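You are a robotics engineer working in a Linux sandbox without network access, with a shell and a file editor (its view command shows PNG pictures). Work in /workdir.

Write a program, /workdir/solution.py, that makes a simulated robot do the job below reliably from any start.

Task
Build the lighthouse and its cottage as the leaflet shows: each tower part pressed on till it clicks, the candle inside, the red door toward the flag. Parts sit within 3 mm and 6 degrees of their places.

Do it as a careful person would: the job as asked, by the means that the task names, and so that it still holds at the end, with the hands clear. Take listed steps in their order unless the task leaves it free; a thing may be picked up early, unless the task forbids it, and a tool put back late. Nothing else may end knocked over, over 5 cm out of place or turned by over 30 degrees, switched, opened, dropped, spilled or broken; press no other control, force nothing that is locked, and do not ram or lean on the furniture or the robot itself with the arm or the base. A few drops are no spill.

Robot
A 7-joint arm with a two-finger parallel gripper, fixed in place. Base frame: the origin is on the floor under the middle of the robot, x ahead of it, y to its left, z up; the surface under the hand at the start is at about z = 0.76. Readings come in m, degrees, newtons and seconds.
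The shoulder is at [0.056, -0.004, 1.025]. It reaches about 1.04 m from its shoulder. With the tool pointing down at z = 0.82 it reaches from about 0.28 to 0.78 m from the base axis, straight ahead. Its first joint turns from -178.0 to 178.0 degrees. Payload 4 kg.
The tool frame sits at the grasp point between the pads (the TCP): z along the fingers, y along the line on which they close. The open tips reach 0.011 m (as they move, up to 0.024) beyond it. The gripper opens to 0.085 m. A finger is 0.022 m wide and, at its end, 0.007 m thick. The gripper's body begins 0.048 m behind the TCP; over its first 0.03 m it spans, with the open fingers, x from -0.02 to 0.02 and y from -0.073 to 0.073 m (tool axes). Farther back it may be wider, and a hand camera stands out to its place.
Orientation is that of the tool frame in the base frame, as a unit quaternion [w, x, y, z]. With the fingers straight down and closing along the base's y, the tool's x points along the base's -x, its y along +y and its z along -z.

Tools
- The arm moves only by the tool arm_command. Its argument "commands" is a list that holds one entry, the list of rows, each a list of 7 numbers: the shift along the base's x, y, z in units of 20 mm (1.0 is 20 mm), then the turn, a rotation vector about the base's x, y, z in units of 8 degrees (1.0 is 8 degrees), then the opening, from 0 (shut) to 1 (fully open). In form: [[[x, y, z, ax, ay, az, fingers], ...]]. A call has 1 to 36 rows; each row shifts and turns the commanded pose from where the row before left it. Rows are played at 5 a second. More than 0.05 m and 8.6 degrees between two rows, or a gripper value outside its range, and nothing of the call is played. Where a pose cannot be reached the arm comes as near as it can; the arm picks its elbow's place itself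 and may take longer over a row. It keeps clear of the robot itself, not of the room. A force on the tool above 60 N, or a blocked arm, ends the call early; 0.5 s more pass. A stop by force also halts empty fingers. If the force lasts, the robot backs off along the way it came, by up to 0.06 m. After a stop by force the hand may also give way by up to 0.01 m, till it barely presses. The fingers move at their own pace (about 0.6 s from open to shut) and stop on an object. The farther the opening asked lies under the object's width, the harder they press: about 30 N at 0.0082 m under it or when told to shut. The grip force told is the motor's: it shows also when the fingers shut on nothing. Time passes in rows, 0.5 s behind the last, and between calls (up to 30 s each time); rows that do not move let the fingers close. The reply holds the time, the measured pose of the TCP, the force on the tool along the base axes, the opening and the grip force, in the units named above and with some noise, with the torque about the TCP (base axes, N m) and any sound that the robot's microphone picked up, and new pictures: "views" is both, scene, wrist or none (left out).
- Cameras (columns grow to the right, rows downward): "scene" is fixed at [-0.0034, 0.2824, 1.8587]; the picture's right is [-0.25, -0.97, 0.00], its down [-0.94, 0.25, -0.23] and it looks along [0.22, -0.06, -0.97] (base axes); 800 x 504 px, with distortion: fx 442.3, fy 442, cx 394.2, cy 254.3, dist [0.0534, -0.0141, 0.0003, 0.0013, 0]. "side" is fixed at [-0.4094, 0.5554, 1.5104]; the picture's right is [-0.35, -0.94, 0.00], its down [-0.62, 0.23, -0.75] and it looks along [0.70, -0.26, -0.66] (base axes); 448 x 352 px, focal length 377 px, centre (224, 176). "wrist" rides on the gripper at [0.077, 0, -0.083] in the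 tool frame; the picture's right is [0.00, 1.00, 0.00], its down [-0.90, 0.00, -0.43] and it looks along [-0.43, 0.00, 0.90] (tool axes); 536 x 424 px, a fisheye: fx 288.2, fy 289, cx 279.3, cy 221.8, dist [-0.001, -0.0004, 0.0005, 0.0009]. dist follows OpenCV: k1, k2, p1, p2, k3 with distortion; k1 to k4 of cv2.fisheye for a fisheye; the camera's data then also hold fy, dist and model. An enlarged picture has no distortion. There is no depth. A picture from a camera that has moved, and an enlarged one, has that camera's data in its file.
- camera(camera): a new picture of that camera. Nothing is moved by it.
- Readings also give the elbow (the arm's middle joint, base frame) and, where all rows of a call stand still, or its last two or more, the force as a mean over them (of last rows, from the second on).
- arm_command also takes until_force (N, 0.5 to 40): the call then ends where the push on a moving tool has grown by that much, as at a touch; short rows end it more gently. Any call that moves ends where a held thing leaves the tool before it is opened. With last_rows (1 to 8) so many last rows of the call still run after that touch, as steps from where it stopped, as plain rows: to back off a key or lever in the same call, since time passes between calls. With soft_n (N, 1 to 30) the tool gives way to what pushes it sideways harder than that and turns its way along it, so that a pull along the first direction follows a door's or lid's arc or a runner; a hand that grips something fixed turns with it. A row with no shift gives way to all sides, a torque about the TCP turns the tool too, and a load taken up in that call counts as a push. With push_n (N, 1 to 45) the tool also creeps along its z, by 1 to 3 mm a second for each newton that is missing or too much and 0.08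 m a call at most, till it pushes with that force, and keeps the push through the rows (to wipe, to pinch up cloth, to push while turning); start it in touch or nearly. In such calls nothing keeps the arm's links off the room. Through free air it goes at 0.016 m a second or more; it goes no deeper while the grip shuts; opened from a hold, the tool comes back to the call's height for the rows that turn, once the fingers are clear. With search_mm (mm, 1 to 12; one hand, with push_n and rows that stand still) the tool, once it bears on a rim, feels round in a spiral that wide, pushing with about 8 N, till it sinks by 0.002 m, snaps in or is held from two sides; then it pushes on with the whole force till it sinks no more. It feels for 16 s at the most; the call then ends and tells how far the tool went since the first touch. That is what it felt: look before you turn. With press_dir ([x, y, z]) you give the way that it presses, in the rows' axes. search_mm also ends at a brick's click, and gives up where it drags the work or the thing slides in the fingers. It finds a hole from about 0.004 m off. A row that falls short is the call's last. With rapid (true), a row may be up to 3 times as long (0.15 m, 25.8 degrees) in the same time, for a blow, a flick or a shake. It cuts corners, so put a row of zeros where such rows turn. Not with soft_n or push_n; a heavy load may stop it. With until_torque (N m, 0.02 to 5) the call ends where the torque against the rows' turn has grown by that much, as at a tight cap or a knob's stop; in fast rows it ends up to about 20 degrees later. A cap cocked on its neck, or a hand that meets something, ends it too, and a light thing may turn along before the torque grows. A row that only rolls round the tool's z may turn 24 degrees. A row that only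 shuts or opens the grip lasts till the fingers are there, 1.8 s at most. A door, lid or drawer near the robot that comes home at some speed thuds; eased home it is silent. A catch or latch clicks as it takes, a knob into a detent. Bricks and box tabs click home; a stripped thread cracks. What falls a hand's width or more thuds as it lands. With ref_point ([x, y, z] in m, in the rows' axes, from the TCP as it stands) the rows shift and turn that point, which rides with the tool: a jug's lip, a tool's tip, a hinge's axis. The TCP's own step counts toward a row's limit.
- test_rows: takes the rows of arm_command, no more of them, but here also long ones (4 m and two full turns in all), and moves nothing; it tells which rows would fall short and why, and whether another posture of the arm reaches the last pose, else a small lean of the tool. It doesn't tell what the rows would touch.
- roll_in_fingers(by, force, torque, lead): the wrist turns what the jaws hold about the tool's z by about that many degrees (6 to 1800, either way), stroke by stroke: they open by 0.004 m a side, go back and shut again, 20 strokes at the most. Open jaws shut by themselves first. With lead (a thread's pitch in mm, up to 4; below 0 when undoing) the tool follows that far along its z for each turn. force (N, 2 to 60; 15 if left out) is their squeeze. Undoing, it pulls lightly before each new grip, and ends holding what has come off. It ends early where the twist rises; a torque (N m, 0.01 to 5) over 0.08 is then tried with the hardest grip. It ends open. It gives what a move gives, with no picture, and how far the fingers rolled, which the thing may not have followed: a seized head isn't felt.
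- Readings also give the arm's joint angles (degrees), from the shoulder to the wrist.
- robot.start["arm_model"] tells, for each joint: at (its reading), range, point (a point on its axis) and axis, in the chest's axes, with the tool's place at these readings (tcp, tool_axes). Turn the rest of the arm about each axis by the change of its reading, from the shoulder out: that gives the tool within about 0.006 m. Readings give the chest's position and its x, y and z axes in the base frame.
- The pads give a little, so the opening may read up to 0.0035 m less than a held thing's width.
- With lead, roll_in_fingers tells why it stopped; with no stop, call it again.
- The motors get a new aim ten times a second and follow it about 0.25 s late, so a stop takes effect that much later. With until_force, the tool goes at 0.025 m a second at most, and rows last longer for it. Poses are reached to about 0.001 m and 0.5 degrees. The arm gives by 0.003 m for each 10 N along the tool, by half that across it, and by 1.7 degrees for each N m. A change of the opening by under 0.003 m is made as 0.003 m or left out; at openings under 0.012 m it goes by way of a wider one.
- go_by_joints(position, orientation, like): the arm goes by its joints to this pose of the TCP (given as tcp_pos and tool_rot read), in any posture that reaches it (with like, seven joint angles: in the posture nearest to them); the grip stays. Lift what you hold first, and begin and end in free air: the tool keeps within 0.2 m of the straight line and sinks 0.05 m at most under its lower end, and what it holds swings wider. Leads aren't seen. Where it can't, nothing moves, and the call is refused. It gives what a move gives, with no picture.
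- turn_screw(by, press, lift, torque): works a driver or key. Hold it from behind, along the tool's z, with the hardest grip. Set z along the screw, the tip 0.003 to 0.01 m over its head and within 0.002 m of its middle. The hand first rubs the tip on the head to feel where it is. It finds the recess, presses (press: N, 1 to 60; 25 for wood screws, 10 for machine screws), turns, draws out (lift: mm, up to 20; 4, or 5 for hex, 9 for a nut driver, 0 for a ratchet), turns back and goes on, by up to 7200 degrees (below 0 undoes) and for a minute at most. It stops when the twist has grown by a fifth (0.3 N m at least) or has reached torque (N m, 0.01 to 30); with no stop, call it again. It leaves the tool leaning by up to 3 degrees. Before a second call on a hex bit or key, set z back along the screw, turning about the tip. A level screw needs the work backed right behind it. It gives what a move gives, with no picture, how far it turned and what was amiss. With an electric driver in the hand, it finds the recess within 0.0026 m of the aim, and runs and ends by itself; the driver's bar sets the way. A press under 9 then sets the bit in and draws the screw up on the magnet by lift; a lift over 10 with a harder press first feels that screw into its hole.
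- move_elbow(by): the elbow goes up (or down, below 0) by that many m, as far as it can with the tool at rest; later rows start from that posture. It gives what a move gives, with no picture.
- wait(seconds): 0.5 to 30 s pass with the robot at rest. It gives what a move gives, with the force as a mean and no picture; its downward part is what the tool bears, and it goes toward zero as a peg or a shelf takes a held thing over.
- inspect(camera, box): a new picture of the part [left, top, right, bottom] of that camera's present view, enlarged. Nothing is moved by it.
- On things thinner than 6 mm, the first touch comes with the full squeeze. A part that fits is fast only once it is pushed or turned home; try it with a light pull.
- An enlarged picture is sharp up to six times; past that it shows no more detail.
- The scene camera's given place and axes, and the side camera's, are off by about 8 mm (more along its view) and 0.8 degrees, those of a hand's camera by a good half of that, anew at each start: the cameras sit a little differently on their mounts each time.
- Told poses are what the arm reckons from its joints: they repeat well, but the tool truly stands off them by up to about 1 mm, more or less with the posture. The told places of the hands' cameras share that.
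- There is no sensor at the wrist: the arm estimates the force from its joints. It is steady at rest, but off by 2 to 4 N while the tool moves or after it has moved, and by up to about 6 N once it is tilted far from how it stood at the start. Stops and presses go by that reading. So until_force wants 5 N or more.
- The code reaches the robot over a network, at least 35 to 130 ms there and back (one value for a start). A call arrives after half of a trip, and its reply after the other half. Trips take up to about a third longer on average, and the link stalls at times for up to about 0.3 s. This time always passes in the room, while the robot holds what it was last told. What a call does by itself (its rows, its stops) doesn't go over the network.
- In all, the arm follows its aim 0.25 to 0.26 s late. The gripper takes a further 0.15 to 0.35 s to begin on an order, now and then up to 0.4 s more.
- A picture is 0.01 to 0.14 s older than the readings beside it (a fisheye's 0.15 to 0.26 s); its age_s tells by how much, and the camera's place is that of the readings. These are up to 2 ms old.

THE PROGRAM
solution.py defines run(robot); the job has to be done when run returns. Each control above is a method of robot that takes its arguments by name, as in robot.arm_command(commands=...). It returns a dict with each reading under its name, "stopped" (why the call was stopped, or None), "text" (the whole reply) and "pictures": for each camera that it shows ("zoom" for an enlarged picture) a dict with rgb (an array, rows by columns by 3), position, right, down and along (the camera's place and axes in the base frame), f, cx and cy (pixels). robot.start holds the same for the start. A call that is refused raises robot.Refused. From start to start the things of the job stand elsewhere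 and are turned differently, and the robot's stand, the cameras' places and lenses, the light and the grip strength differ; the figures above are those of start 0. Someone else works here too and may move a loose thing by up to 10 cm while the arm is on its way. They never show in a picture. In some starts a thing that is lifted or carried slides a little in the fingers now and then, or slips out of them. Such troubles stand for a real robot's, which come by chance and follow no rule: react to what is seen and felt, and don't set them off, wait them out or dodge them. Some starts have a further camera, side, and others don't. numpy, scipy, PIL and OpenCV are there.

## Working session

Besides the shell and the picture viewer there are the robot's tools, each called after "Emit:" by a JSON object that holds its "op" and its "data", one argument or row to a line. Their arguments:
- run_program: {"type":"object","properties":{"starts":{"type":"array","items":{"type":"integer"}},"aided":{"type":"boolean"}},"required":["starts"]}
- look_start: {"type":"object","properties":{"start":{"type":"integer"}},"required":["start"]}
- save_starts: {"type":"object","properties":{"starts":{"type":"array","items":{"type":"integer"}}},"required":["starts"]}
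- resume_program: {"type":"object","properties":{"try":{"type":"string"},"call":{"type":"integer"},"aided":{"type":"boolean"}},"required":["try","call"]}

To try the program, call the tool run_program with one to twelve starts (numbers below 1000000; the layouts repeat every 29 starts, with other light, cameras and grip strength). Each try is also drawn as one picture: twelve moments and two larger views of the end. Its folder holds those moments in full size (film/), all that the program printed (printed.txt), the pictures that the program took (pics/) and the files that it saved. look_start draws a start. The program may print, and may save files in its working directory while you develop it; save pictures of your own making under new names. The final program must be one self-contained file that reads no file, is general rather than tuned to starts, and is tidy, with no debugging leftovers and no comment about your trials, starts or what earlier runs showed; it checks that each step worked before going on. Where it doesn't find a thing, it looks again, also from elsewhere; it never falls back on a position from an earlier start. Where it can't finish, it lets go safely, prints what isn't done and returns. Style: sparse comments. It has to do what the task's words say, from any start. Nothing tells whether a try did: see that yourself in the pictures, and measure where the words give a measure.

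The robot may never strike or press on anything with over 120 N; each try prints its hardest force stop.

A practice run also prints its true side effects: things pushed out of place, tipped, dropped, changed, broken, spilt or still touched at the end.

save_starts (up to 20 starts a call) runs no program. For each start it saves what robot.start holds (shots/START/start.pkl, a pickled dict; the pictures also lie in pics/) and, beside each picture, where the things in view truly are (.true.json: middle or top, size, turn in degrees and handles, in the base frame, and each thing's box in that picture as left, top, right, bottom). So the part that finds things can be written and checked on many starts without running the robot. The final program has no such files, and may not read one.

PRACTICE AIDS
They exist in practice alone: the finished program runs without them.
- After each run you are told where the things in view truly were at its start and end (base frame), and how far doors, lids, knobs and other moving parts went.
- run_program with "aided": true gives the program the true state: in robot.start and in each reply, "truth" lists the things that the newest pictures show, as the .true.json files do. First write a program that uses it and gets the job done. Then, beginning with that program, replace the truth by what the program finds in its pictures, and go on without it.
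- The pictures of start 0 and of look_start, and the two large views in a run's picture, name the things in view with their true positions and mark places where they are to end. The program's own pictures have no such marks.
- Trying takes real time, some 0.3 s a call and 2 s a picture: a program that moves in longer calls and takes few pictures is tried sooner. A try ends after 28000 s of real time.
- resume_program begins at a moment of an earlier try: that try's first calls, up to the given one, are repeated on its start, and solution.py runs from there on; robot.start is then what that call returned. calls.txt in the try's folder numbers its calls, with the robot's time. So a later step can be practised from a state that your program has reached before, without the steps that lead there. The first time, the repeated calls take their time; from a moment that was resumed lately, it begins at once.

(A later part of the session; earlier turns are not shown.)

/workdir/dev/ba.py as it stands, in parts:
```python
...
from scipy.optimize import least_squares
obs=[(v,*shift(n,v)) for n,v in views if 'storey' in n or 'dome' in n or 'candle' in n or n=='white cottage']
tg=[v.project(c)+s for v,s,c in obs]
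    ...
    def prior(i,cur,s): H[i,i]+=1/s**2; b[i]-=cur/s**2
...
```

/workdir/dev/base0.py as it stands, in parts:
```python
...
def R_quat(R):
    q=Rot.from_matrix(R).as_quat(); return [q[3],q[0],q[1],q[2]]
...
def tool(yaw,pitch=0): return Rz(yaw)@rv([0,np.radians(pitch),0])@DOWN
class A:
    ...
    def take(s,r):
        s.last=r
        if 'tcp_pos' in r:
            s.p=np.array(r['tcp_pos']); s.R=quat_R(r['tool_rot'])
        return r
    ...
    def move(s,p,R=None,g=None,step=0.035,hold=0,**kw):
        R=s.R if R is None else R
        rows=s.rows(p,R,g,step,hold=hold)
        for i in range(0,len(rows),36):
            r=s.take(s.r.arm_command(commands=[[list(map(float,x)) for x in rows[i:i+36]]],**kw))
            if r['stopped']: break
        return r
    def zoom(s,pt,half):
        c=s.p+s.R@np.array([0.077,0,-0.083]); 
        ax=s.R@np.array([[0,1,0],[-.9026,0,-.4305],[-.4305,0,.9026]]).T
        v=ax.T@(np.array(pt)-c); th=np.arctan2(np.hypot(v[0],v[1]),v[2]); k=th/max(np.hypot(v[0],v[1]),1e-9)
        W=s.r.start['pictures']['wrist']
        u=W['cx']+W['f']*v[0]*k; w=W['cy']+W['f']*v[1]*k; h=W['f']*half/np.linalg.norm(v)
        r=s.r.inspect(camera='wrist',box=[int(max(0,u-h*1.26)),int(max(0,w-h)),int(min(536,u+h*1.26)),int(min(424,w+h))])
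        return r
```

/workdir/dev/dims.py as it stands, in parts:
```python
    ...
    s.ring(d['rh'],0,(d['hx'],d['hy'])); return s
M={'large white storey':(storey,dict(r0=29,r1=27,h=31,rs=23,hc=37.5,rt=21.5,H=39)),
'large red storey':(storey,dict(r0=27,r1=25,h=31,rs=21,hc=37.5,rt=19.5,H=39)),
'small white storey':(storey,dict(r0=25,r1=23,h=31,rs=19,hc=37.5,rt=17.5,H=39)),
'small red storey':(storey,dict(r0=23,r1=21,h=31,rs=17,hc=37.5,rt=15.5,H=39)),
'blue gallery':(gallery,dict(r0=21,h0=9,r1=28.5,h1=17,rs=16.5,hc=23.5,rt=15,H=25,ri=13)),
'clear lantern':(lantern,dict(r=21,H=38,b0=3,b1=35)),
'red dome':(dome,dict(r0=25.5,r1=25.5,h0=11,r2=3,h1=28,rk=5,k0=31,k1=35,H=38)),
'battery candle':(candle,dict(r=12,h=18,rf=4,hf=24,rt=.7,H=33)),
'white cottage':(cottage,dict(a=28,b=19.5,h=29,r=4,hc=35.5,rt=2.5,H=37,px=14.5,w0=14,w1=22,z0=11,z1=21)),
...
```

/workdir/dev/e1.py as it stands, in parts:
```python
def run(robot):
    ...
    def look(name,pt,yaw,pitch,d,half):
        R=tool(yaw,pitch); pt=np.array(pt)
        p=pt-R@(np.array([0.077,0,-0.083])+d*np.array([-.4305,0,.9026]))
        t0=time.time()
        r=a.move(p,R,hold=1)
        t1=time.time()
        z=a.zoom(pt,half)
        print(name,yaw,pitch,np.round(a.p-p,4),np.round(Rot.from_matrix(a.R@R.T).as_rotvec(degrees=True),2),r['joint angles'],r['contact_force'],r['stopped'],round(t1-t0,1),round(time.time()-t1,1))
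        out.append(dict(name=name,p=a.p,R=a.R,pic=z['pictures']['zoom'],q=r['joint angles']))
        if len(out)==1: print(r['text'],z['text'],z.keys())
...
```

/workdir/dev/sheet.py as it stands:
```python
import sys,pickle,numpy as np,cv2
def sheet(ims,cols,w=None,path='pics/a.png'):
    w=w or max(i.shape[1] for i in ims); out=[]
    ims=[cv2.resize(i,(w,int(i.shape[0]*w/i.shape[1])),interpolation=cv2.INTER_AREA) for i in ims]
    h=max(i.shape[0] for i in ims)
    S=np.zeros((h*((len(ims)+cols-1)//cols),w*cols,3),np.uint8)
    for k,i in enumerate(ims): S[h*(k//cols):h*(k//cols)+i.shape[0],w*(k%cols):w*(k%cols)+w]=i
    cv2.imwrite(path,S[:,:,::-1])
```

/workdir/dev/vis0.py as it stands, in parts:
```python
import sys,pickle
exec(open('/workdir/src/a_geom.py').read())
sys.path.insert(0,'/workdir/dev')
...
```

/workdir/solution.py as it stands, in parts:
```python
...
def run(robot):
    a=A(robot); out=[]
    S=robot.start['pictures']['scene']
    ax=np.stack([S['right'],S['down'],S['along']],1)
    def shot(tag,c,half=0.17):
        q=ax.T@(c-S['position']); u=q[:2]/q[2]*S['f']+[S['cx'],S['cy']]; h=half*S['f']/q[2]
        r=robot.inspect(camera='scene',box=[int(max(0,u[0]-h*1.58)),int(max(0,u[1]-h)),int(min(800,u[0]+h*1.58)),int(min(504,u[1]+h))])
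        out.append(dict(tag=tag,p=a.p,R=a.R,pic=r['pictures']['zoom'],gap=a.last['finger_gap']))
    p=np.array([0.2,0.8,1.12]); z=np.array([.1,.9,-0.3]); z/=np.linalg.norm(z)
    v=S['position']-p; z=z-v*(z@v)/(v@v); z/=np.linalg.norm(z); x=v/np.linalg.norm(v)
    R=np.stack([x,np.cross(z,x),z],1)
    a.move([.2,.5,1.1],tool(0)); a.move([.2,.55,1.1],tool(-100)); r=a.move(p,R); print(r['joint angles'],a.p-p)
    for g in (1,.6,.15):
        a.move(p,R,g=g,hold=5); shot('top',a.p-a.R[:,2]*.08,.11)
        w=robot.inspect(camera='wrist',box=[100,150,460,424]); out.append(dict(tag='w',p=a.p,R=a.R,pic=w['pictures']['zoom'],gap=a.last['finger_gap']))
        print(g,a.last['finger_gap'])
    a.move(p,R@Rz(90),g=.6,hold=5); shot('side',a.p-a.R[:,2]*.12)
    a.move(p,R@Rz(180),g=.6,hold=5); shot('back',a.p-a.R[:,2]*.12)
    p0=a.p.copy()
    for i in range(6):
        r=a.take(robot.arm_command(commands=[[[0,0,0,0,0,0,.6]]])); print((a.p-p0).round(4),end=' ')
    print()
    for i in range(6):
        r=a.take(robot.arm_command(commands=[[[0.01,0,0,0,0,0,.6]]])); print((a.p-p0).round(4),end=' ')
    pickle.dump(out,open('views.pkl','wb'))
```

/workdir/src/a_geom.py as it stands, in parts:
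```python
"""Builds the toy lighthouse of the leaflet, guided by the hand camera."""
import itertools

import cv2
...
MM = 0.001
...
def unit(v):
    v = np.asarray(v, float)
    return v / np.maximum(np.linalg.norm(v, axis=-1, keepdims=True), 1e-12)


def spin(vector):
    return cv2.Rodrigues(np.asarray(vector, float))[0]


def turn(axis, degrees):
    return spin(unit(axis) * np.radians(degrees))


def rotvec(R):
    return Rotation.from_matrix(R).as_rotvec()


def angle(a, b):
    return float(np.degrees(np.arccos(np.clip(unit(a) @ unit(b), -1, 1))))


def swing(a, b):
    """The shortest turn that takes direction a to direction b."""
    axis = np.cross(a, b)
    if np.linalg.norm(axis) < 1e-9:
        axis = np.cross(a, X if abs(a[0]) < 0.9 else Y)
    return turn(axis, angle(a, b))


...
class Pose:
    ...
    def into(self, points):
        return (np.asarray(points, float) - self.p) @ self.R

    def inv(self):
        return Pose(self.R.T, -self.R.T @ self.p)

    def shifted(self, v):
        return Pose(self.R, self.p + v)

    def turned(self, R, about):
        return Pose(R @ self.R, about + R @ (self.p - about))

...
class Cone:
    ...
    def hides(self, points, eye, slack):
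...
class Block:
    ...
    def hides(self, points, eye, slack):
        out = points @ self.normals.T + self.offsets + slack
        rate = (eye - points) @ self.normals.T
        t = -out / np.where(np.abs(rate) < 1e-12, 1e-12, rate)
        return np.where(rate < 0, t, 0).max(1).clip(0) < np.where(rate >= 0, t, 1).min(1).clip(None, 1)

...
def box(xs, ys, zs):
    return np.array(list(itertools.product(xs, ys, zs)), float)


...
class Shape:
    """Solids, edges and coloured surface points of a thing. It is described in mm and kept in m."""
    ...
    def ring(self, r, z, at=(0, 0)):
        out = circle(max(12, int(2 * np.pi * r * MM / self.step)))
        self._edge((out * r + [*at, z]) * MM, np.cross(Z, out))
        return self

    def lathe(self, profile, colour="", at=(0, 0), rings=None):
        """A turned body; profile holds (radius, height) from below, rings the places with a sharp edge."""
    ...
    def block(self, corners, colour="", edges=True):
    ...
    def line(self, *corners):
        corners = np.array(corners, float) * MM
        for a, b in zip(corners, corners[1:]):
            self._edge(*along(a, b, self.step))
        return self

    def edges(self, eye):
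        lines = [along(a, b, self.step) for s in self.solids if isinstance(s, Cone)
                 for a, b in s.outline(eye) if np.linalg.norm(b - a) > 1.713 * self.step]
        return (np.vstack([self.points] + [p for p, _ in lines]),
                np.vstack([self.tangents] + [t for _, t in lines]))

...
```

View /workdir/pics/a.png

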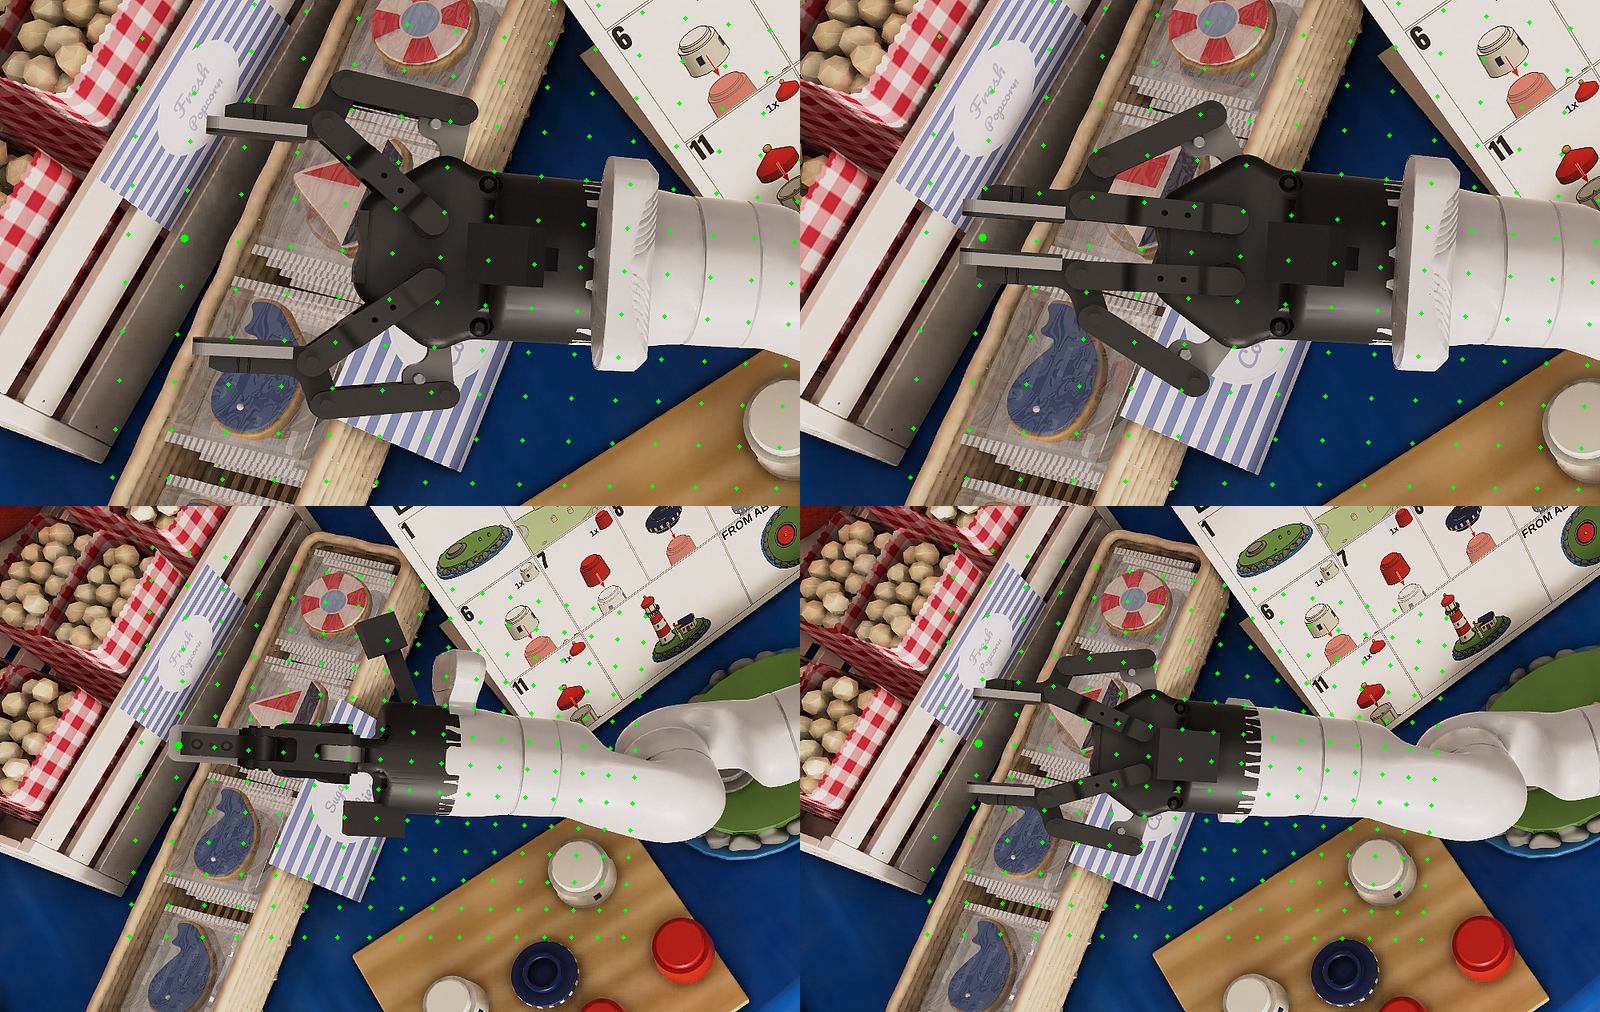

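View /workdir/pics/b.png

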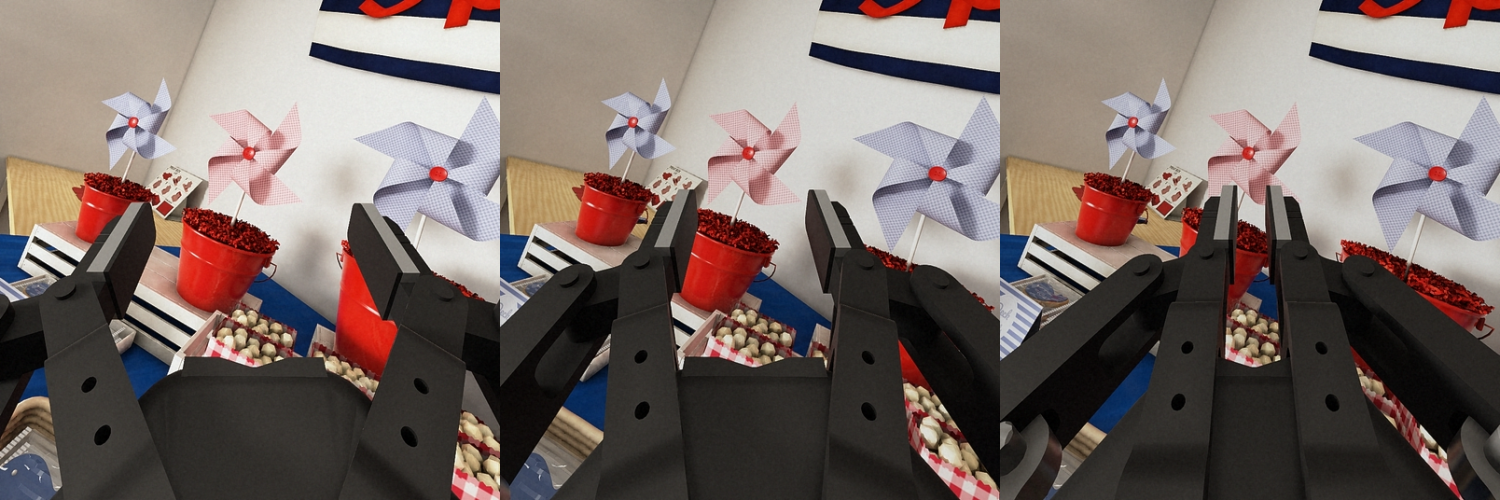

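```bash
cd /workdir; cat > src/c_vision.py <<'E'


# ---------------------------------------------------------------- seeing

class View:
    """An undistorted picture with the place of its camera and, for the hand camera, of the tool."""

    def __init__(self, picture, tool=None, gap=None, mount=None):
        self.rgb = picture["rgb"]
        self.size = np.array(self.rgb.shape[1::-1])
        self.f, self.centre = picture["f"], np.array([picture["cx"], picture["cy"]])
        self.told = Pose(np.stack([picture[k] for k in ("right", "down", "along")], 1), picture["position"])
        self.pose, self.tool, self.gap = self.told, tool, gap
        if mount is not None:
            self.correct(mount)
        lab = cv2.GaussianBlur(cv2.cvtColor(self.rgb.astype(np.float32) / 255, cv2.COLOR_RGB2Lab), (0, 0), 0.9)
        self.gx, self.gy = cv2.Sobel(lab, -1, 1, 0, scale=1 / 8), cv2.Sobel(lab, -1, 0, 1, scale=1 / 8)
        self.noise = float(np.median(np.sqrt((self.gx ** 2 + self.gy ** 2).sum(2))))

    def correct(self, mount):
        self.pose = self.tool @ mount @ self.tool.inv() @ self.told

    def project(self, points):
        q = self.pose.into(points)
        return q[..., :2] / np.maximum(q[..., 2:], 1e-3) * self.f + self.centre

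    def holds(self, uv, margin=3):
        return ((uv > margin) & (uv < self.size - 1 - margin)).all(-1)

    def on_level(self, uv, z):
        xy = (np.asarray(uv, float) - self.centre) / self.f
        rays = np.concatenate([xy, np.ones_like(xy[..., :1])], -1) @ self.pose.R.T
        return self.pose.p + rays * (z - self.pose.p[2]) / np.minimum(rays[..., 2:], -1e-3)

    def scale(self, point):
        """Pixels to a metre at that point."""
        return self.f / np.linalg.norm(point - self.pose.p)

    def covered(self, points, others=()):
        hidden = ~self.holds(self.project(points))
        bodies = list(others) + ([(hand(self.gap), self.tool)] if self.tool else [])
        for shape, pose in bodies:
            hidden |= shape.hides(pose.into(points), pose.into(self.pose.p), -0.3 * MM)
        return hidden

    def contrast(self, uv, normals):
        """How steeply the colour changes across and along each line."""
        where = uv.astype(np.float32)
        gx, gy = (cv2.remap(g, where, None, cv2.INTER_LINEAR) for g in (self.gx, self.gy))
        nx, ny = normals[..., :1], normals[..., 1:]
        return np.linalg.norm(gx * nx + gy * ny, axis=-1), np.linalg.norm(gy * nx - gx * ny, axis=-1)

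    def strength(self, across, lengthwise):
        net = np.maximum(across - 2 * lengthwise - 1.5 * self.noise, 0)
        return net / (net + 2)

    def edges_near(self, uv, normals, reach):
        steps = np.arange(-reach - 1, reach + 2)
        across, lengthwise = self.contrast(uv[:, None] + steps[:, None] * normals[:, None], normals[:, None])
        before, here, after = across[:, :-2], across[:, 1:-1], across[:, 2:]
        fine = 0.5 * (before - after) / np.minimum(before - 2 * here + after, -1e-6)
        peak = (here > before) & (here >= after)
        return steps[1:-1] + fine.clip(-0.5, 0.5), self.strength(here, lengthwise[:, 1:-1]) * peak


def trace(shape, pose, view, others=()):
    """The edge points of a shape that the view should show, with their pixels and normals."""
    eye = pose.into(view.pose.p)
    points, tangents = shape.edges(eye)
    seen = ~shape.hides(points, eye)
    points, tangents = pose(points[seen]), tangents[seen] @ pose.R.T
    seen = ~view.covered(points, others)
    points, tangents = points[seen], tangents[seen]
    uv = view.project(points)
    return points, uv, unit(view.project(points + 1e-4 * tangents) - uv)[:, ::-1] * [1, -1]


class Match:
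    """The picture's edges near those of a placed shape, and how they shift as the shape moves."""

    def __init__(self, shape, pose, view, blur, others=()):
        self.view = view
        self.points, uv, normals = trace(shape, pose, view, others)
        self.blur = max(0.8, blur * view.scale(pose.p))
        self.offsets = self.strengths = np.zeros((0, 1))
        if len(uv):
            self.offsets, self.strengths = view.edges_near(uv, normals, int(3 * self.blur) + 1)
        q = view.pose.into(self.points)
        self.pull = np.c_[normals, -(normals * q[:, :2]).sum(1) / q[:, 2]] * view.f / q[:, 2:] @ view.pose.R.T

    def jacobian(self, about):
        return np.c_[np.cross(self.points - about, self.pull), self.pull]

    def pair(self, moved=0.0):
        """For each point the offset of its likely edge, and the trust in it."""
        near = self.strengths * np.exp(-0.5 * ((self.offsets - np.reshape(moved, (-1, 1))) / self.blur) ** 2)
        total = near.sum(1)
        return (near * self.offsets).sum(1) / (total + 1e-9), total / (total + 0.1)


def solve(matches, jacobians, stiffness, offset):
    """The step that lays the shapes' edges on the pictures' edges, held back by a prior."""
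    step = np.zeros(len(offset))
    for _ in range(4):
        H, b = np.diag(stiffness), -stiffness * offset
        for match, J in zip(matches, jacobians):
            aim, trust = match.pair(J @ step)
            weighted = J.T * trust * 0.2 / match.blur ** 2
            H, b = H + weighted @ J, b + weighted @ aim
        step = np.linalg.solve(H, b)
    return step


def stiffness_of(tilt, yaw, shift, rise):
    return 1 / np.array([*np.radians([tilt, tilt, yaw]), shift * MM, shift * MM, rise * MM]) ** 2


FREE = stiffness_of(15, 15, 10, 10)
FLAT = stiffness_of(0.01, 10, 10, 1)


def fit(shape, pose, views, blurs, stiffness=FREE, others=()):
    """Refines a pose from coarse to fine; blurs are in mm."""
    start = pose
    for blur in blurs:
        about = pose(shape.middle)
        matches = [Match(shape, pose, view, blur * MM, others) for view in views]
        offset = np.r_[rotvec(pose.R @ start.R.T), about - start(shape.middle)]
        step = solve(matches, [m.jacobian(about) for m in matches], stiffness, offset)
        pose = pose.turned(spin(step[:3]), about).shifted(step[3:])
    return pose


def edge_score(shape, pose, views, others=(), blur=0.2):
    trust = np.concatenate([Match(shape, pose, view, blur * MM, others).pair()[1] for view in views])
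    return float(trust.sum() / (len(trust) + 5))
E
python3 - <<'E'
s=open('/workdir/src/a_geom.py').read()
s=s.replace("import itertools\n","import functools\nimport itertools\n")
s=s.replace('''    def edges(self, eye):''','''    @functools.cached_property
    def middle(self):
        return (self.skin.min(0) + self.skin.max(0)) / 2

    @functools.cached_property
    def radius(self):
        return float(np.linalg.norm(self.skin - self.middle, axis=1).max())

    def edges(self, eye):''')
open('/workdir/src/a_geom.py','w').write(s)
E
cat > dev/b0.py <<'E'

@functools.lru_cache(maxsize=None)
def _hand(gap):
    half = gap / 2
    tip = np.sqrt(57.5 ** 2 - (half - 5.5) ** 2) - 33
    s = Shape()
    for side in (-1, 1):
        s.block(box([-11, 11], [side * half, side * (half + 7)], [tip - 38, tip]), edges=False)
        s.block(box([-7.5, 7.5], [side * (half + 7), side * (half + 13.5)], [tip - 45, tip - 6]), edges=False)
        s.block([*box([-13.5, 13.5], [side * (half + 1.5), side * (half + 14)], [tip - 40,tip-48]),*box([-19.5, 19.5], [side * 7, side * 19], [-78])], edges=False)
    return s
def hand(gap): return _hand(round(gap*1000))
def storey(r): return Shape().lathe([(r,0),(r-2,32),(r-6.2,32),(r-6.2,37.5),(r-7.7,39)])
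S={'large white storey':storey(29),'large red storey':storey(27),'small white storey':storey(25),'small red storey':storey(23),
'blue gallery':Shape().lathe([(21,0),(21,9),(29,9),(29,18),(16.8,18),(16.8,23.5),(15.3,25)]).ring(13,25),
'clear lantern':Shape().lathe([(21,0),(21,38.3)]).ring(21,3.2).ring(21,35),
'red dome':Shape().lathe([(25.7,0),(25.7,11),(3.3,28)],rings=[0,1]).lathe([(3,28),(4.8,31.3),(4.8,34.8),(1,38.3)],rings=[1,2]),
'battery candle':Shape().lathe([(12,0),(12,18)]).lathe([(2,18),(4.3,24),(.7,33)],rings=[1])}
s=Shape().block(box([-28,28],[-20,20],[0,30]))
for x in(-1,1):
    s.lathe([(3.8,30),(3.8,35.5),(2.3,37)],at=(x*15,0))
    for y in(-1,1): s.line(*[(x*u,y*20.1,w) for u,w in((13,11.4),(21.2,11.4),(21.2,21.8),(13,21.8),(13,11.4))])
S['white cottage']=s
S['blue cottage roof']=Shape().block([*box([-30.2,30.2],[-22,22],[0,8.4]),(-30.2,0,25.8),(30.2,0,25.8)])
S['yellow flag pole']=Shape().lathe([(2.6,0),(3.8,1.3),(3.8,16.6),(6.5,16.6),(6.5,46.8),(3.2,51.2),(3.2,89.5),(4.8,92),(4.8,96.2),(1.5,99)],rings=[0,3,4,6,9]).line((3,0,67.2),(34.2,0,77.4),(3,0,87.5))
s=Shape().lathe([(34,0),(34,4),(24.8,4),(24.8,9.5),(23.3,11)],at=(-49.6,12.7)).ring(4.2,0,(18.2,-50))
for x in(-1,1): s.lathe([(3.8,0),(3.8,5.5),(2.3,7)],at=(48.5+15*x,6.7))
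S['rocky island']=s
E
cat > dev/e3.py <<'E'
def run(robot):
    a=A(robot); out=[]
    T={t['name']:t for t in robot.start['truth']}
    fix=Pose(spin(np.radians([0.17,0.07,-0.15])),[.0031,-.00176,-.00305])
    def brief(tag,r):
        extra=[l for l in r['text'].split('\n') if not any(l.startswith(k) for k in('clock','tcp_pos','tool_rot','contact_f','moment','finger_','joint','elbow','chest'))]
        print(' ',tag,'t',r['clock'],r['tcp_pos'],'F',r['contact_force'],'gap',r['finger_gap'],r['finger_force'],extra)
    cmd=[Pose(a.R,a.p)]
    def go(P,g=None,step=.035,hold=0,sync=False,**kw):
        if not sync: a.p,a.R=cmd[0].p,cmd[0].R
        r=a.move(P.p,P.R,g=g,step=step,hold=hold,**kw); cmd[0]=Pose(a.R,a.p) if r['stopped'] else P
        return r
    def see(tag,pt,half):
        z=a.zoom(pt,half); v=View(z['pictures']['zoom'],Pose(a.R,a.p),a.last['finger_gap'],fix); 
        out.append(dict(tag=tag,p=a.p,R=a.R,pic=z['pictures']['zoom'],gap=a.last['finger_gap'],truth=z.get('truth'))); pickle.dump(out,open('views.pkl','wb'))
        return v
    isl=Pose(turn(Z,-45),[.3731,.4719,.7897])
    r=a.take(robot.go_by_joints(position=[.4,.4,1.05],orientation=R_quat(tool(-135)),like=[45,25,0,80,0,75,0])); print(r['joint angles'],r['clock'],r['tcp_pos']); cmd[0]=Pose(a.R,a.p)
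    tow=[-.0496,.0127]
    jobs=[('white cottage',[.0485,.0067,0],.040,.008,-34,None),('large white storey',[*tow,.004],.057,.008,-135,0),('large red storey',[*tow,.036],.053,.008,-135,0),('small white storey',[*tow,.068],.049,.008,-100,0),('small red storey',[*tow,.1],.045,.008,-135,0),
          ('blue gallery',[*tow,.132],.058,.006,-135,0),('battery candle',[*tow,.150],.024,.009,-135,0),('clear lantern',[*tow,.150],.042,.018,-135,0),('red dome',[*tow,.181],.051,.002,-80,0)]
    for n,seat,w,low,yaw,rnd in jobs:
        print(n)
        sh=S[n]; P=Pose(turn(Z,T[n]['yaw']),[*T[n]['centre'][:2],.769]); tip=(np.sqrt(57.5**2-(w*500-5.5)**2)-33)*MM
        if rnd is None: yaw=T[n]['yaw']
        G=Pose(tool(yaw),P.p+Z*(low+tip))
        go(Pose(a.R,[*a.p[:2],1.05])); go(Pose(G.R,[*G.p[:2],1.05]),g=1); r=go(G.shifted(Z*.1),hold=1)
        v=see(n,P(sh.middle),.05); P1=fit(sh,P,[v],[2,1.5,1,.5,.3,.2],stiffness_of(.01,5,5,.3)); print('  fit',((P1.p-P.p)*1e3).round(1),round(edge_score(sh,P1,[v]),2),r['joint angles']); P=P1
        G=Pose(G.R,P.p+Z*(low+tip))
        go(G,g=min(1,(w+.014)/.085),step=.02); brief('at',a.last)
        brief('shut',go(G,g=0))
        brief('lift',go(G.shifted(Z*.05),step=.02,hold=1))
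        Tn=Pose(a.R,a.p); Q=Tn@G.inv()@P; v=see(n+' held',Q(sh.middle),.042); Q1=fit(sh,Q,[v],[1.5,1,.5,.3,.2,.15])
        H=Tn.inv()@Q1; print('  held',(H.p*1e3).round(2),(H.R[:,2]).round(3),'exp',((G.inv()@P).p*1e3).round(2),round(edge_score(sh,Q1,[v]),2))
        goal=isl@Pose(None,seat)
        if rnd is None: goal=goal@Pose(turn(Z,180))
        else: goal=Pose(swing(Q1.R[:,2],Z)@Q1.R,goal.p)
        K=goal@H.inv()
        go(Pose(a.R,[*a.p[:2],max(K.p[2]+.05,.9)])); go(Pose(K.R,[*K.p[:2],max(K.p[2]+.05,.9)])); r=go(K.shifted(Z*.03),hold=1); print('  err',((a.p-K.p)*1e3).round(1),r['joint angles'])
        v=see(n+' hover',goal.p+Z*.025,.06)
        r=go(K.shifted(Z*.011),step=.01,hold=1); print('  err',((a.p-K.p)*1e3).round(1),r['contact_force'],r['finger_gap'])
        for dz in (.006,.003,.001,-.001,-.003,-.005,-.007,-.009,-.011):
            r=go(K.shifted(Z*dz),step=.003); brief('%.0f %s'%(dz*1e3,((a.p-K.p)*1e3).round(1)),r)
            if 'click' in r['text'] or r['contact_force'][2]>(35 if 'candle' not in n else 5): break
        brief('relax',go(K)); go(K,g=min(1,(w+.014)/.085)); go(K.shifted(Z*.06),hold=1)
        v=see(n+' done',goal.p+Z*.02,.06); Q=fit(sh,goal,[v],[1.5,1,.5,.3,.2,.15]); print('  done',((Q.p-goal.p)*1e3).round(1),round(angle(Q.R[:,2],Z),1),round(edge_score(sh,Q,[v]),2))
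    go(Pose(a.R,[.35,.35,1.1]))
    print('\n'*3000)
E
cat src/a_geom.py dev/b0.py src/c_vision.py dev/base0.py dev/e3.py > solution.py
```

```text
(no output)
```

Emit:
{"op": "run_program", "data": {
  "starts": [2],
  "aided": true
}}

```text
start 2: the program ran to its end; ended at 278 s after 236 calls; force stops 0; side effects: none; picture: runs/007_start2/film.png
truly, at the start (base frame, m): rocky island middle [0.373, 0.472, 0.78], turned -45.0 degrees; battery candle middle [0.425, 0.252, 0.785], turned -173.0 degrees; white cottage middle [0.556, 0.271, 0.787], turned 146.0 degrees; blue cottage roof middle [0.64, 0.078, 0.779], turned 42.0 degrees; yellow flag pole middle [0.663, 0.16, 0.773], turned -138.0 degrees; large white storey middle [0.229, 0.631, 0.788], turned -50.0 degrees; large red storey middle [0.167, 0.532, 0.788], turned -135.0 degrees; small white storey middle [0.101, 0.723, 0.788], turned -102.0 degrees; small red storey middle [0.095, 0.591, 0.788], turned -149.0 degrees; blue gallery middle [0.135, 0.65, 0.781], turned -50.0 degrees; clear lantern middle [0.562, 0.372, 0.788], turned -72.0 degrees; red dome middle [0.666, 0.236, 0.788], turned -53.0 degrees; cottage board middle [0.578, 0.221, 0.775], turned -47.0 degrees; lighthouse leaflet middle [0.558, 0.601, 0.893], turned -45.0 degrees
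truly, at the end (base frame, m): rocky island middle [0.373, 0.472, 0.78], turned -45.0 degrees; battery candle middle [0.297, 0.484, 0.806], turned -173.0 degrees; white cottage middle [0.412, 0.442, 0.808], turned 135.0 degrees; blue cottage roof middle [0.64, 0.078, 0.779], turned 42.0 degrees; yellow flag pole middle [0.663, 0.16, 0.773], turned -138.0 degrees; large white storey middle [0.348, 0.515, 0.814], turned -51.0 degrees; large red storey middle [0.348, 0.515, 0.847], turned -134.0 degrees; small white storey middle [0.087, 0.741, 0.788], turned -102.0 degrees; small red storey middle [0.081, 0.61, 0.788], turned -149.0 degrees; blue gallery middle [0.132, 0.665, 0.781], turned -50.0 degrees; clear lantern middle [0.346, 0.517, 0.885], turned -58.0 degrees; red dome middle [0.346, 0.517, 0.917], turned -53.0 degrees; lighthouse leaflet middle [0.558, 0.601, 0.893], turned -45.0 degrees; cottage board middle [0.578, 0.221, 0.775], turned -47.0 degrees
```

```bash
cd /workdir; grep -v '^$' runs/007_start2/printed.txt | cut -c1-200 | head -75
```

```text
[54.8, 30.1, 9.9, 65.5, -5.2, 84.7, -0.7] 7.9 [0.3999, 0.3998, 1.0496]
white cottage
  fit [0.3 1.4 1. ] 0.74 [41.4, 42.8, 24.5, 73.4, -17.8, 67.7, -49.9]
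  at t 15.5 [0.5569, 0.2726, 0.8012] F [0.5, 1.6, -1.1] gap 0.0541 0.1 []
  shut t 16.8 [0.5565, 0.2724, 0.8008] F [1.1, 1.6, -1.1] gap 0.04 33.1 ['mean force: [0.85, 1.82, -1.0]']
  lift t 18.2 [0.5567, 0.2724, 0.8508] F [1.7, 0.3, -1.3] gap 0.04 32.5 []
  held [ 0.42 -1.38 33.87] [ 0.021  0.005 -1.   ] exp [ 0.    0.   30.64] 0.68
  err [ 0.1  0.5 30.2] [66.6, 46.6, 27.5, 76.4, -20.9, 62.6, -81.7]
  err [-0.1  0.4 11.7] [1.8, 1.3, -1.7] 0.04
  6 [0.4 0.5 6.1] t 25.3 [0.4109, 0.4428, 0.8297] F [1.2, 0.2, -0.1] gap 0.04 33.1 []
  3 [0.7 0.5 3.1] t 26.4 [0.4112, 0.4428, 0.8267] F [2.4, 1.1, -0.6] gap 0.04 32.8 []
  1 [0.8 0.5 2.3] t 27.2 [0.4113, 0.4428, 0.8259] F [1.9, 0.9, 1.1] gap 0.04 32.2 []
  -1 [0.9 0.4 2.2] t 28.0 [0.4114, 0.4427, 0.8258] F [1.3, 0.2, 4.5] gap 0.04 32.9 []
  -3 [0.9 0.4 2.1] t 28.9 [0.4114, 0.4427, 0.8257] F [0.2, -0.9, 7.9] gap 0.04 32.8 []
  -5 [0.9 0.4 2.1] t 29.7 [0.4114, 0.4427, 0.8257] F [-0.2, -1.4, 11.1] gap 0.04 32.6 []
  -7 [0.9 0.4 2. ] t 30.6 [0.4114, 0.4427, 0.8256] F [-1.1, -2.2, 14.3] gap 0.04 32.8 []
  -9 [0.9 0.5 2. ] t 31.4 [0.4114, 0.4428, 0.8256] F [-0.2, -2.8, 17.1] gap 0.04 32.9 []
  -11 [0.9 0.5 2. ] t 32.2 [0.4114, 0.4428, 0.8256] F [-2.4, -4.2, 20.3] gap 0.04 32.6 []
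  relax t 33.0 [0.4113, 0.4428, 0.8256] F [3.1, 1.4, 2.3] gap 0.04 32.3 []
  done [0.6 0.5 2. ] 0.5 0.75
large white storey
  fit [0.1 2.8 1.5] 0.6 [63.0, 60.2, -39.3, 44.3, 33.6, 83.8, -44.4]
  at t 47.1 [0.2284, 0.6344, 0.7984] F [2.0, 0.6, 0.9] gap 0.0708 0.2 []
  shut t 49.0 [0.2284, 0.6344, 0.7989] F [2.0, 0.9, 0.5] gap 0.0559 32.8 ['mean force: [2.14, 0.91, 0.4]']
  lift t 50.4 [0.2284, 0.6345, 0.8485] F [1.8, 1.5, -1.8] gap 0.0559 32.3 []
  held [ 0.43 -1.2  27.69] [-0.004  0.006 -1.   ] exp [ 0.   0.  27.7] 0.72
  err [-0.5  0.8 30.1] [42.3, 55.0, -41.4, 68.1, 35.6, 69.6, -38.3]
  err [-0.6  1.  10.8] [1.9, 2.6, -0.9] 0.0559
  6 [0.4 1.2 7.9] t 57.1 [0.3479, 0.5162, 0.8293] F [1.8, 1.7, 1.8] gap 0.0559 33.2 []
  3 [0.6 0.9 3.9] t 58.2 [0.3481, 0.5159, 0.8253] F [3.4, 0.6, 0.6] gap 0.0559 32.9 []
  1 [0.6 0.9 3.8] t 59.0 [0.3481, 0.5159, 0.8252] F [3.2, 0.1, 2.8] gap 0.0559 33.0 []
  -1 [0.7 1.  3.7] t 59.9 [0.3482, 0.516, 0.8251] F [3.1, -0.7, 5.9] gap 0.0559 32.9 []
  -3 [0.7 1.1 3.6] t 60.7 [0.3482, 0.5161, 0.825] F [2.5, -1.6, 9.3] gap 0.0559 32.8 []
  -5 [0.7 1.2 3.6] t 61.6 [0.3482, 0.5162, 0.825] F [2.0, -3.0, 12.4] gap 0.0559 32.9 []
  -7 [0.8 1.3 3.5] t 62.4 [0.3483, 0.5163, 0.8249] F [1.3, -3.9, 15.6] gap 0.0559 32.9 []
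  -9 [0.8 1.4 3.4] t 63.3 [0.3483, 0.5164, 0.8248] F [0.9, -4.9, 18.7] gap 0.0559 32.5 []
  -11 [1.1 1.3 2.3] t 64.1 [0.3486, 0.5163, 0.8237] F [1.2, -4.5, 20.2] gap 0.0559 32.8 ['heard: snap']
  relax t 65.0 [0.3486, 0.5163, 0.8237] F [4.7, 0.4, 3.0] gap 0.0559 32.7 []
  done [0.7 1.4 2.7] 0.1 0.59
large red storey
  fit [-0.3  2.   1.3] 0.79 [57.2, 45.9, -41.2, 77.2, 30.7, 68.5, -56.1]
  at t 75.4 [0.1658, 0.5344, 0.7982] F [1.4, -0.5, -3.1] gap 0.0672 0.1 []
  shut t 77.1 [0.1667, 0.5352, 0.7999] F [0.6, -0.3, -1.2] gap 0.0524 33.1 ['mean force: [0.69, -0.59, -2.12]']
  lift t 78.6 [0.1667, 0.5354, 0.8489] F [1.8, 1.7, -1.3] gap 0.0524 32.4 []
  held [-0.34 -1.04 28.94] [-0.005  0.004 -1.   ] exp [ 0.    0.   28.53] 0.78
  err [ 0.   1.4 30.7] [43.2, 52.3, -40.1, 65.5, 32.7, 73.1, -36.2]
  err [ 0.1  0.4 11.2] [1.5, 2.9, -1.4] 0.0524
  6 [0.5 1.  7.2] t 85.3 [0.3485, 0.5166, 0.8618] F [2.9, 2.4, -0.9] gap 0.0524 32.6 []
  3 [0.4 1.  4. ] t 86.3 [0.3484, 0.5166, 0.8586] F [4.7, 1.7, -1.3] gap 0.0524 32.7 []
  1 [0.5 1.  3.6] t 87.2 [0.3485, 0.5166, 0.8582] F [4.6, 1.4, 2.6] gap 0.0524 32.3 []
  -1 [0.5 1.  3.5] t 88.0 [0.3485, 0.5166, 0.8581] F [4.2, 0.2, 6.1] gap 0.0524 32.7 []
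  -3 [0.5 1.1 3.5] t 88.9 [0.3485, 0.5167, 0.8581] F [3.8, -1.0, 9.0] gap 0.0524 32.9 []
  -5 [0.5 1.2 3.4] t 89.7 [0.3485, 0.5168, 0.858] F [3.4, -1.7, 12.1] gap 0.0524 33.0 []
  -7 [0.6 1.4 3.4] t 90.5 [0.3486, 0.517, 0.858] F [3.0, -2.7, 14.9] gap 0.0524 32.3 []
  -9 [0.6 1.5 3.3] t 91.4 [0.3486, 0.5171, 0.8579] F [2.5, -3.8, 18.3] gap 0.0524 32.4 []
  -11 [0.7 1.5 3.2] t 92.2 [0.3487, 0.5171, 0.8578] F [2.2, -4.3, 19.5] gap 0.0524 33.6 []
  relax t 93.1 [0.3488, 0.5171, 0.8581] F [4.0, 0.1, 4.6] gap 0.0524 32.6 []
  done [0.7 1.3 3.5] 0.3 0.79
small white storey
  fit [-1.3  3.2  1. ] 0.58 [64.6, 60.5, -41.7, 44.1, 35.7, 84.8, -26.8]
  at t 105.2 [0.2032, 0.6394, 0.7998] F [1.1, 0.7, -1.7] gap 0.0628 0.0 []
  shut t 106.8 [0.2034, 0.6393, 0.8003] F [1.4, 0.9, -1.7] gap 0.0 26.0 ['mean force: [1.29, 0.9, -1.55]']
  lift t 108.2 [0.2035, 0.6394, 0.8503] F [1.6, -0.1, -0.7] gap 0.0 26.5 []
  held [-0.89  0.31 34.29] [-0.073  0.092 -0.993] exp [ 0.    0.   29.27] 0.08
  err [103.2 -87.   29.9] [35.2, 50.3, -38.2, 61.3, 34.6, 82.0, -19.1]
  err [104.  -87.1  11.4] [2.8, 1.4, -0.5] 0.0
  6 [103.8 -86.9   6.4] t 116.9 [0.4491, 0.4336, 0.8981] F [1.4, 1.4, -0.8] gap 0.0 26.5 []
  3 [103.8 -86.8   3.8] t 117.9 [0.4491, 0.4337, 0.8955] F [0.6, 0.7, -1.1] gap 0.0 26.5 []
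  1 [104.  -86.5   1.4] t 118.7 [0.4493, 0.434, 0.8931] F [0.4, 0.3, -1.0] gap 0.0 26.1 []
  -1 [103.7 -86.6  -0.2] t 119.6 [0.449, 0.4339, 0.8915] F [0.4, 1.6, -0.2] gap 0.0 26.6 []
  -3 [103.7 -86.9  -2.5] t 120.4 [0.449, 0.4336, 0.8892] F [1.4, 1.3, -0.2] gap 0.0 26.8 []
  -5 [103.6 -86.6  -4.3] t 121.2 [0.4489, 0.4339, 0.8874] F [1.0, 1.3, -0.5] gap 0.0 26.5 []
  -7 [103.7 -86.8  -6.7] t 122.1 [0.449, 0.4337, 0.885] F [1.3, 2.7, -1.0] gap 0.0 26.6 []
  -9 [103.8 -86.4  -8.2] t 122.9 [0.4491, 0.4341, 0.8835] F [2.0, 2.1, -1.7] gap 0.0 26.9 []
  -11 [103.9 -86.3 -10.4] t 123.8 [0.4492, 0.4342, 0.8813] F [2.3, 2.1, -0.4] gap 0.0 27.1 []
```

```bash
cd /workdir; grep -v '^$' runs/007_start2/printed.txt | cut -c1-130 | tail -57 | grep -v '^  \(at\|lift\|err\|relax\|-[357]\) '; cat > dev/g2.py <<'E'
exec(open('/workdir/dev/vis0.py').read())
V=pickle.load(open('runs/007_start2/views.pkl','rb'))
print([(i,d['tag']) for i,d in enumerate(V)][::4])
sheet([V[i]['pic']['rgb'] for i in (1,2,5,6,9,10,25,26,29,30,33,34)],4,400)
E
python3 dev/g2.py
```

```text
battery candle
  fit [-0.1  1.7  0.3] 0.58 [20.7, 29.0, -20.1, 99.0, 11.7, 54.5, -0.4]
  shut t 197.4 [0.424, 0.2534, 0.8025] F [1.3, 0.6, -0.6] gap 0.0239 32.6 ['mean force: [1.38, 0.68, -0.65]']
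  held [ 2.32 -1.04 31.2 ] [-0.098 -0.019 -0.995] exp [ 0.    0.   33.13] 0.44
  6 [-0.4 -0.   5.5] t 206.4 [0.3483, 0.5153, 0.9765] F [1.1, 1.2, 0.0] gap 0.0239 32.6 []
  3 [-0.4  0.1  2.9] t 207.4 [0.3483, 0.5154, 0.9739] F [1.9, 0.8, -0.5] gap 0.0239 33.0 []
  1 [-0.3 -0.1  0.7] t 208.2 [0.3484, 0.5152, 0.9717] F [1.0, 1.5, -0.5] gap 0.0239 32.7 []
  -1 [-0.6 -0.1 -1.5] t 209.1 [0.3481, 0.5152, 0.9695] F [1.0, 1.1, 0.1] gap 0.0239 33.1 []
  -9 [-0.2 -0.1 -9.1] t 212.4 [0.3485, 0.5152, 0.9619] F [1.6, 1.4, -1.3] gap 0.0239 32.7 []
  -11 [ -0.4  -0.  -11.5] t 213.2 [0.3483, 0.5153, 0.9595] F [1.4, 1.5, -1.1] gap 0.0239 32.6 []
  done [-1.3 -1.  -1.9] 11.7 0.07
clear lantern
  fit [-0.7  2.2 -0.4] 0.74 [28.1, 51.3, -20.6, 54.6, 16.3, 76.5, -0.1]
  shut t 225.9 [0.5602, 0.3737, 0.8091] F [1.7, 0.9, -0.1] gap 0.0416 32.7 ['mean force: [1.61, 1.08, -0.06]']
  held [ 1.43 -1.57 38.99] [-0.008 -0.005 -1.   ] exp [ 0.    0.   40.37] 0.7
  6 [-0.9  0.2  5.9] t 235.0 [0.3465, 0.5141, 0.9846] F [0.8, 0.7, 0.1] gap 0.0407 31.1 []
  3 [-0.9  0.4  3.3] t 236.0 [0.3465, 0.5143, 0.982] F [0.5, -0.2, 0.1] gap 0.0407 31.1 []
  1 [-1.1  0.1  0.9] t 237.1 [0.3463, 0.514, 0.9796] F [0.8, 0.9, -0.1] gap 0.0407 30.9 []
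  -1 [-0.9  0.3 -1.1] t 237.9 [0.3465, 0.5142, 0.9776] F [1.0, 0.0, 0.8] gap 0.0407 31.2 []
  -9 [-1.1  0.4 -8.8] t 241.2 [0.3463, 0.5143, 0.9699] F [1.9, 1.3, -0.3] gap 0.0407 31.2 []
  -11 [ -1.2   0.1 -11.1] t 242.1 [0.3462, 0.514, 0.9676] F [1.1, 2.6, -0.4] gap 0.0407 31.2 []
  done [7.  4.1 3.5] 6.9 0.12
red dome
  fit [-0.8  2.8  0.5] 0.8 [11.5, 57.8, -29.2, 46.5, 24.6, 80.5, 67.5]
  shut t 255.6 [0.6644, 0.2392, 0.7919] F [0.8, 2.5, -1.1] gap 0.0513 32.8 ['mean force: [0.89, 2.43, -1.0]']
  held [-0.3  -0.34 21.03] [-0.    -0.002 -1.   ] exp [ 0.    0.   22.91] 0.59
  6 [-1.5  1.1  6. ] t 265.9 [0.3458, 0.5174, 0.9977] F [1.4, 1.6, -1.7] gap 0.0513 32.4 []
  3 [-1.3  1.2  2.8] t 266.9 [0.346, 0.5175, 0.9945] F [0.9, 1.6, -1.3] gap 0.0513 32.2 []
  1 [-1.4  1.1  1.5] t 267.8 [0.3459, 0.5174, 0.9932] F [1.2, 1.1, -1.0] gap 0.0513 33.0 []
  -1 [-1.5  1.4 -1.5] t 268.6 [0.3458, 0.5177, 0.9902] F [-0.3, 0.9, -0.4] gap 0.0513 32.6 []
  -9 [-1.5  1.3 -8.6] t 271.9 [0.3458, 0.5176, 0.9831] F [-0.3, 1.5, -0.5] gap 0.0513 33.2 []
  -11 [ -1.4   1.4 -10.8] t 272.8 [0.3459, 0.5177, 0.9809] F [0.7, 1.0, -1.1] gap 0.0513 32.4 []
  done [ 4.  -6.9 -9.6] 4.4 0.07
[(0, 'white cottage'), (4, 'large white storey'), (8, 'large red storey'), (12, 'small white storey'), (16, 'small red storey'), (20, 'blue gallery'), (24, 'battery candle'), (28, 'clear lantern'), (32, 'red dome')]
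```

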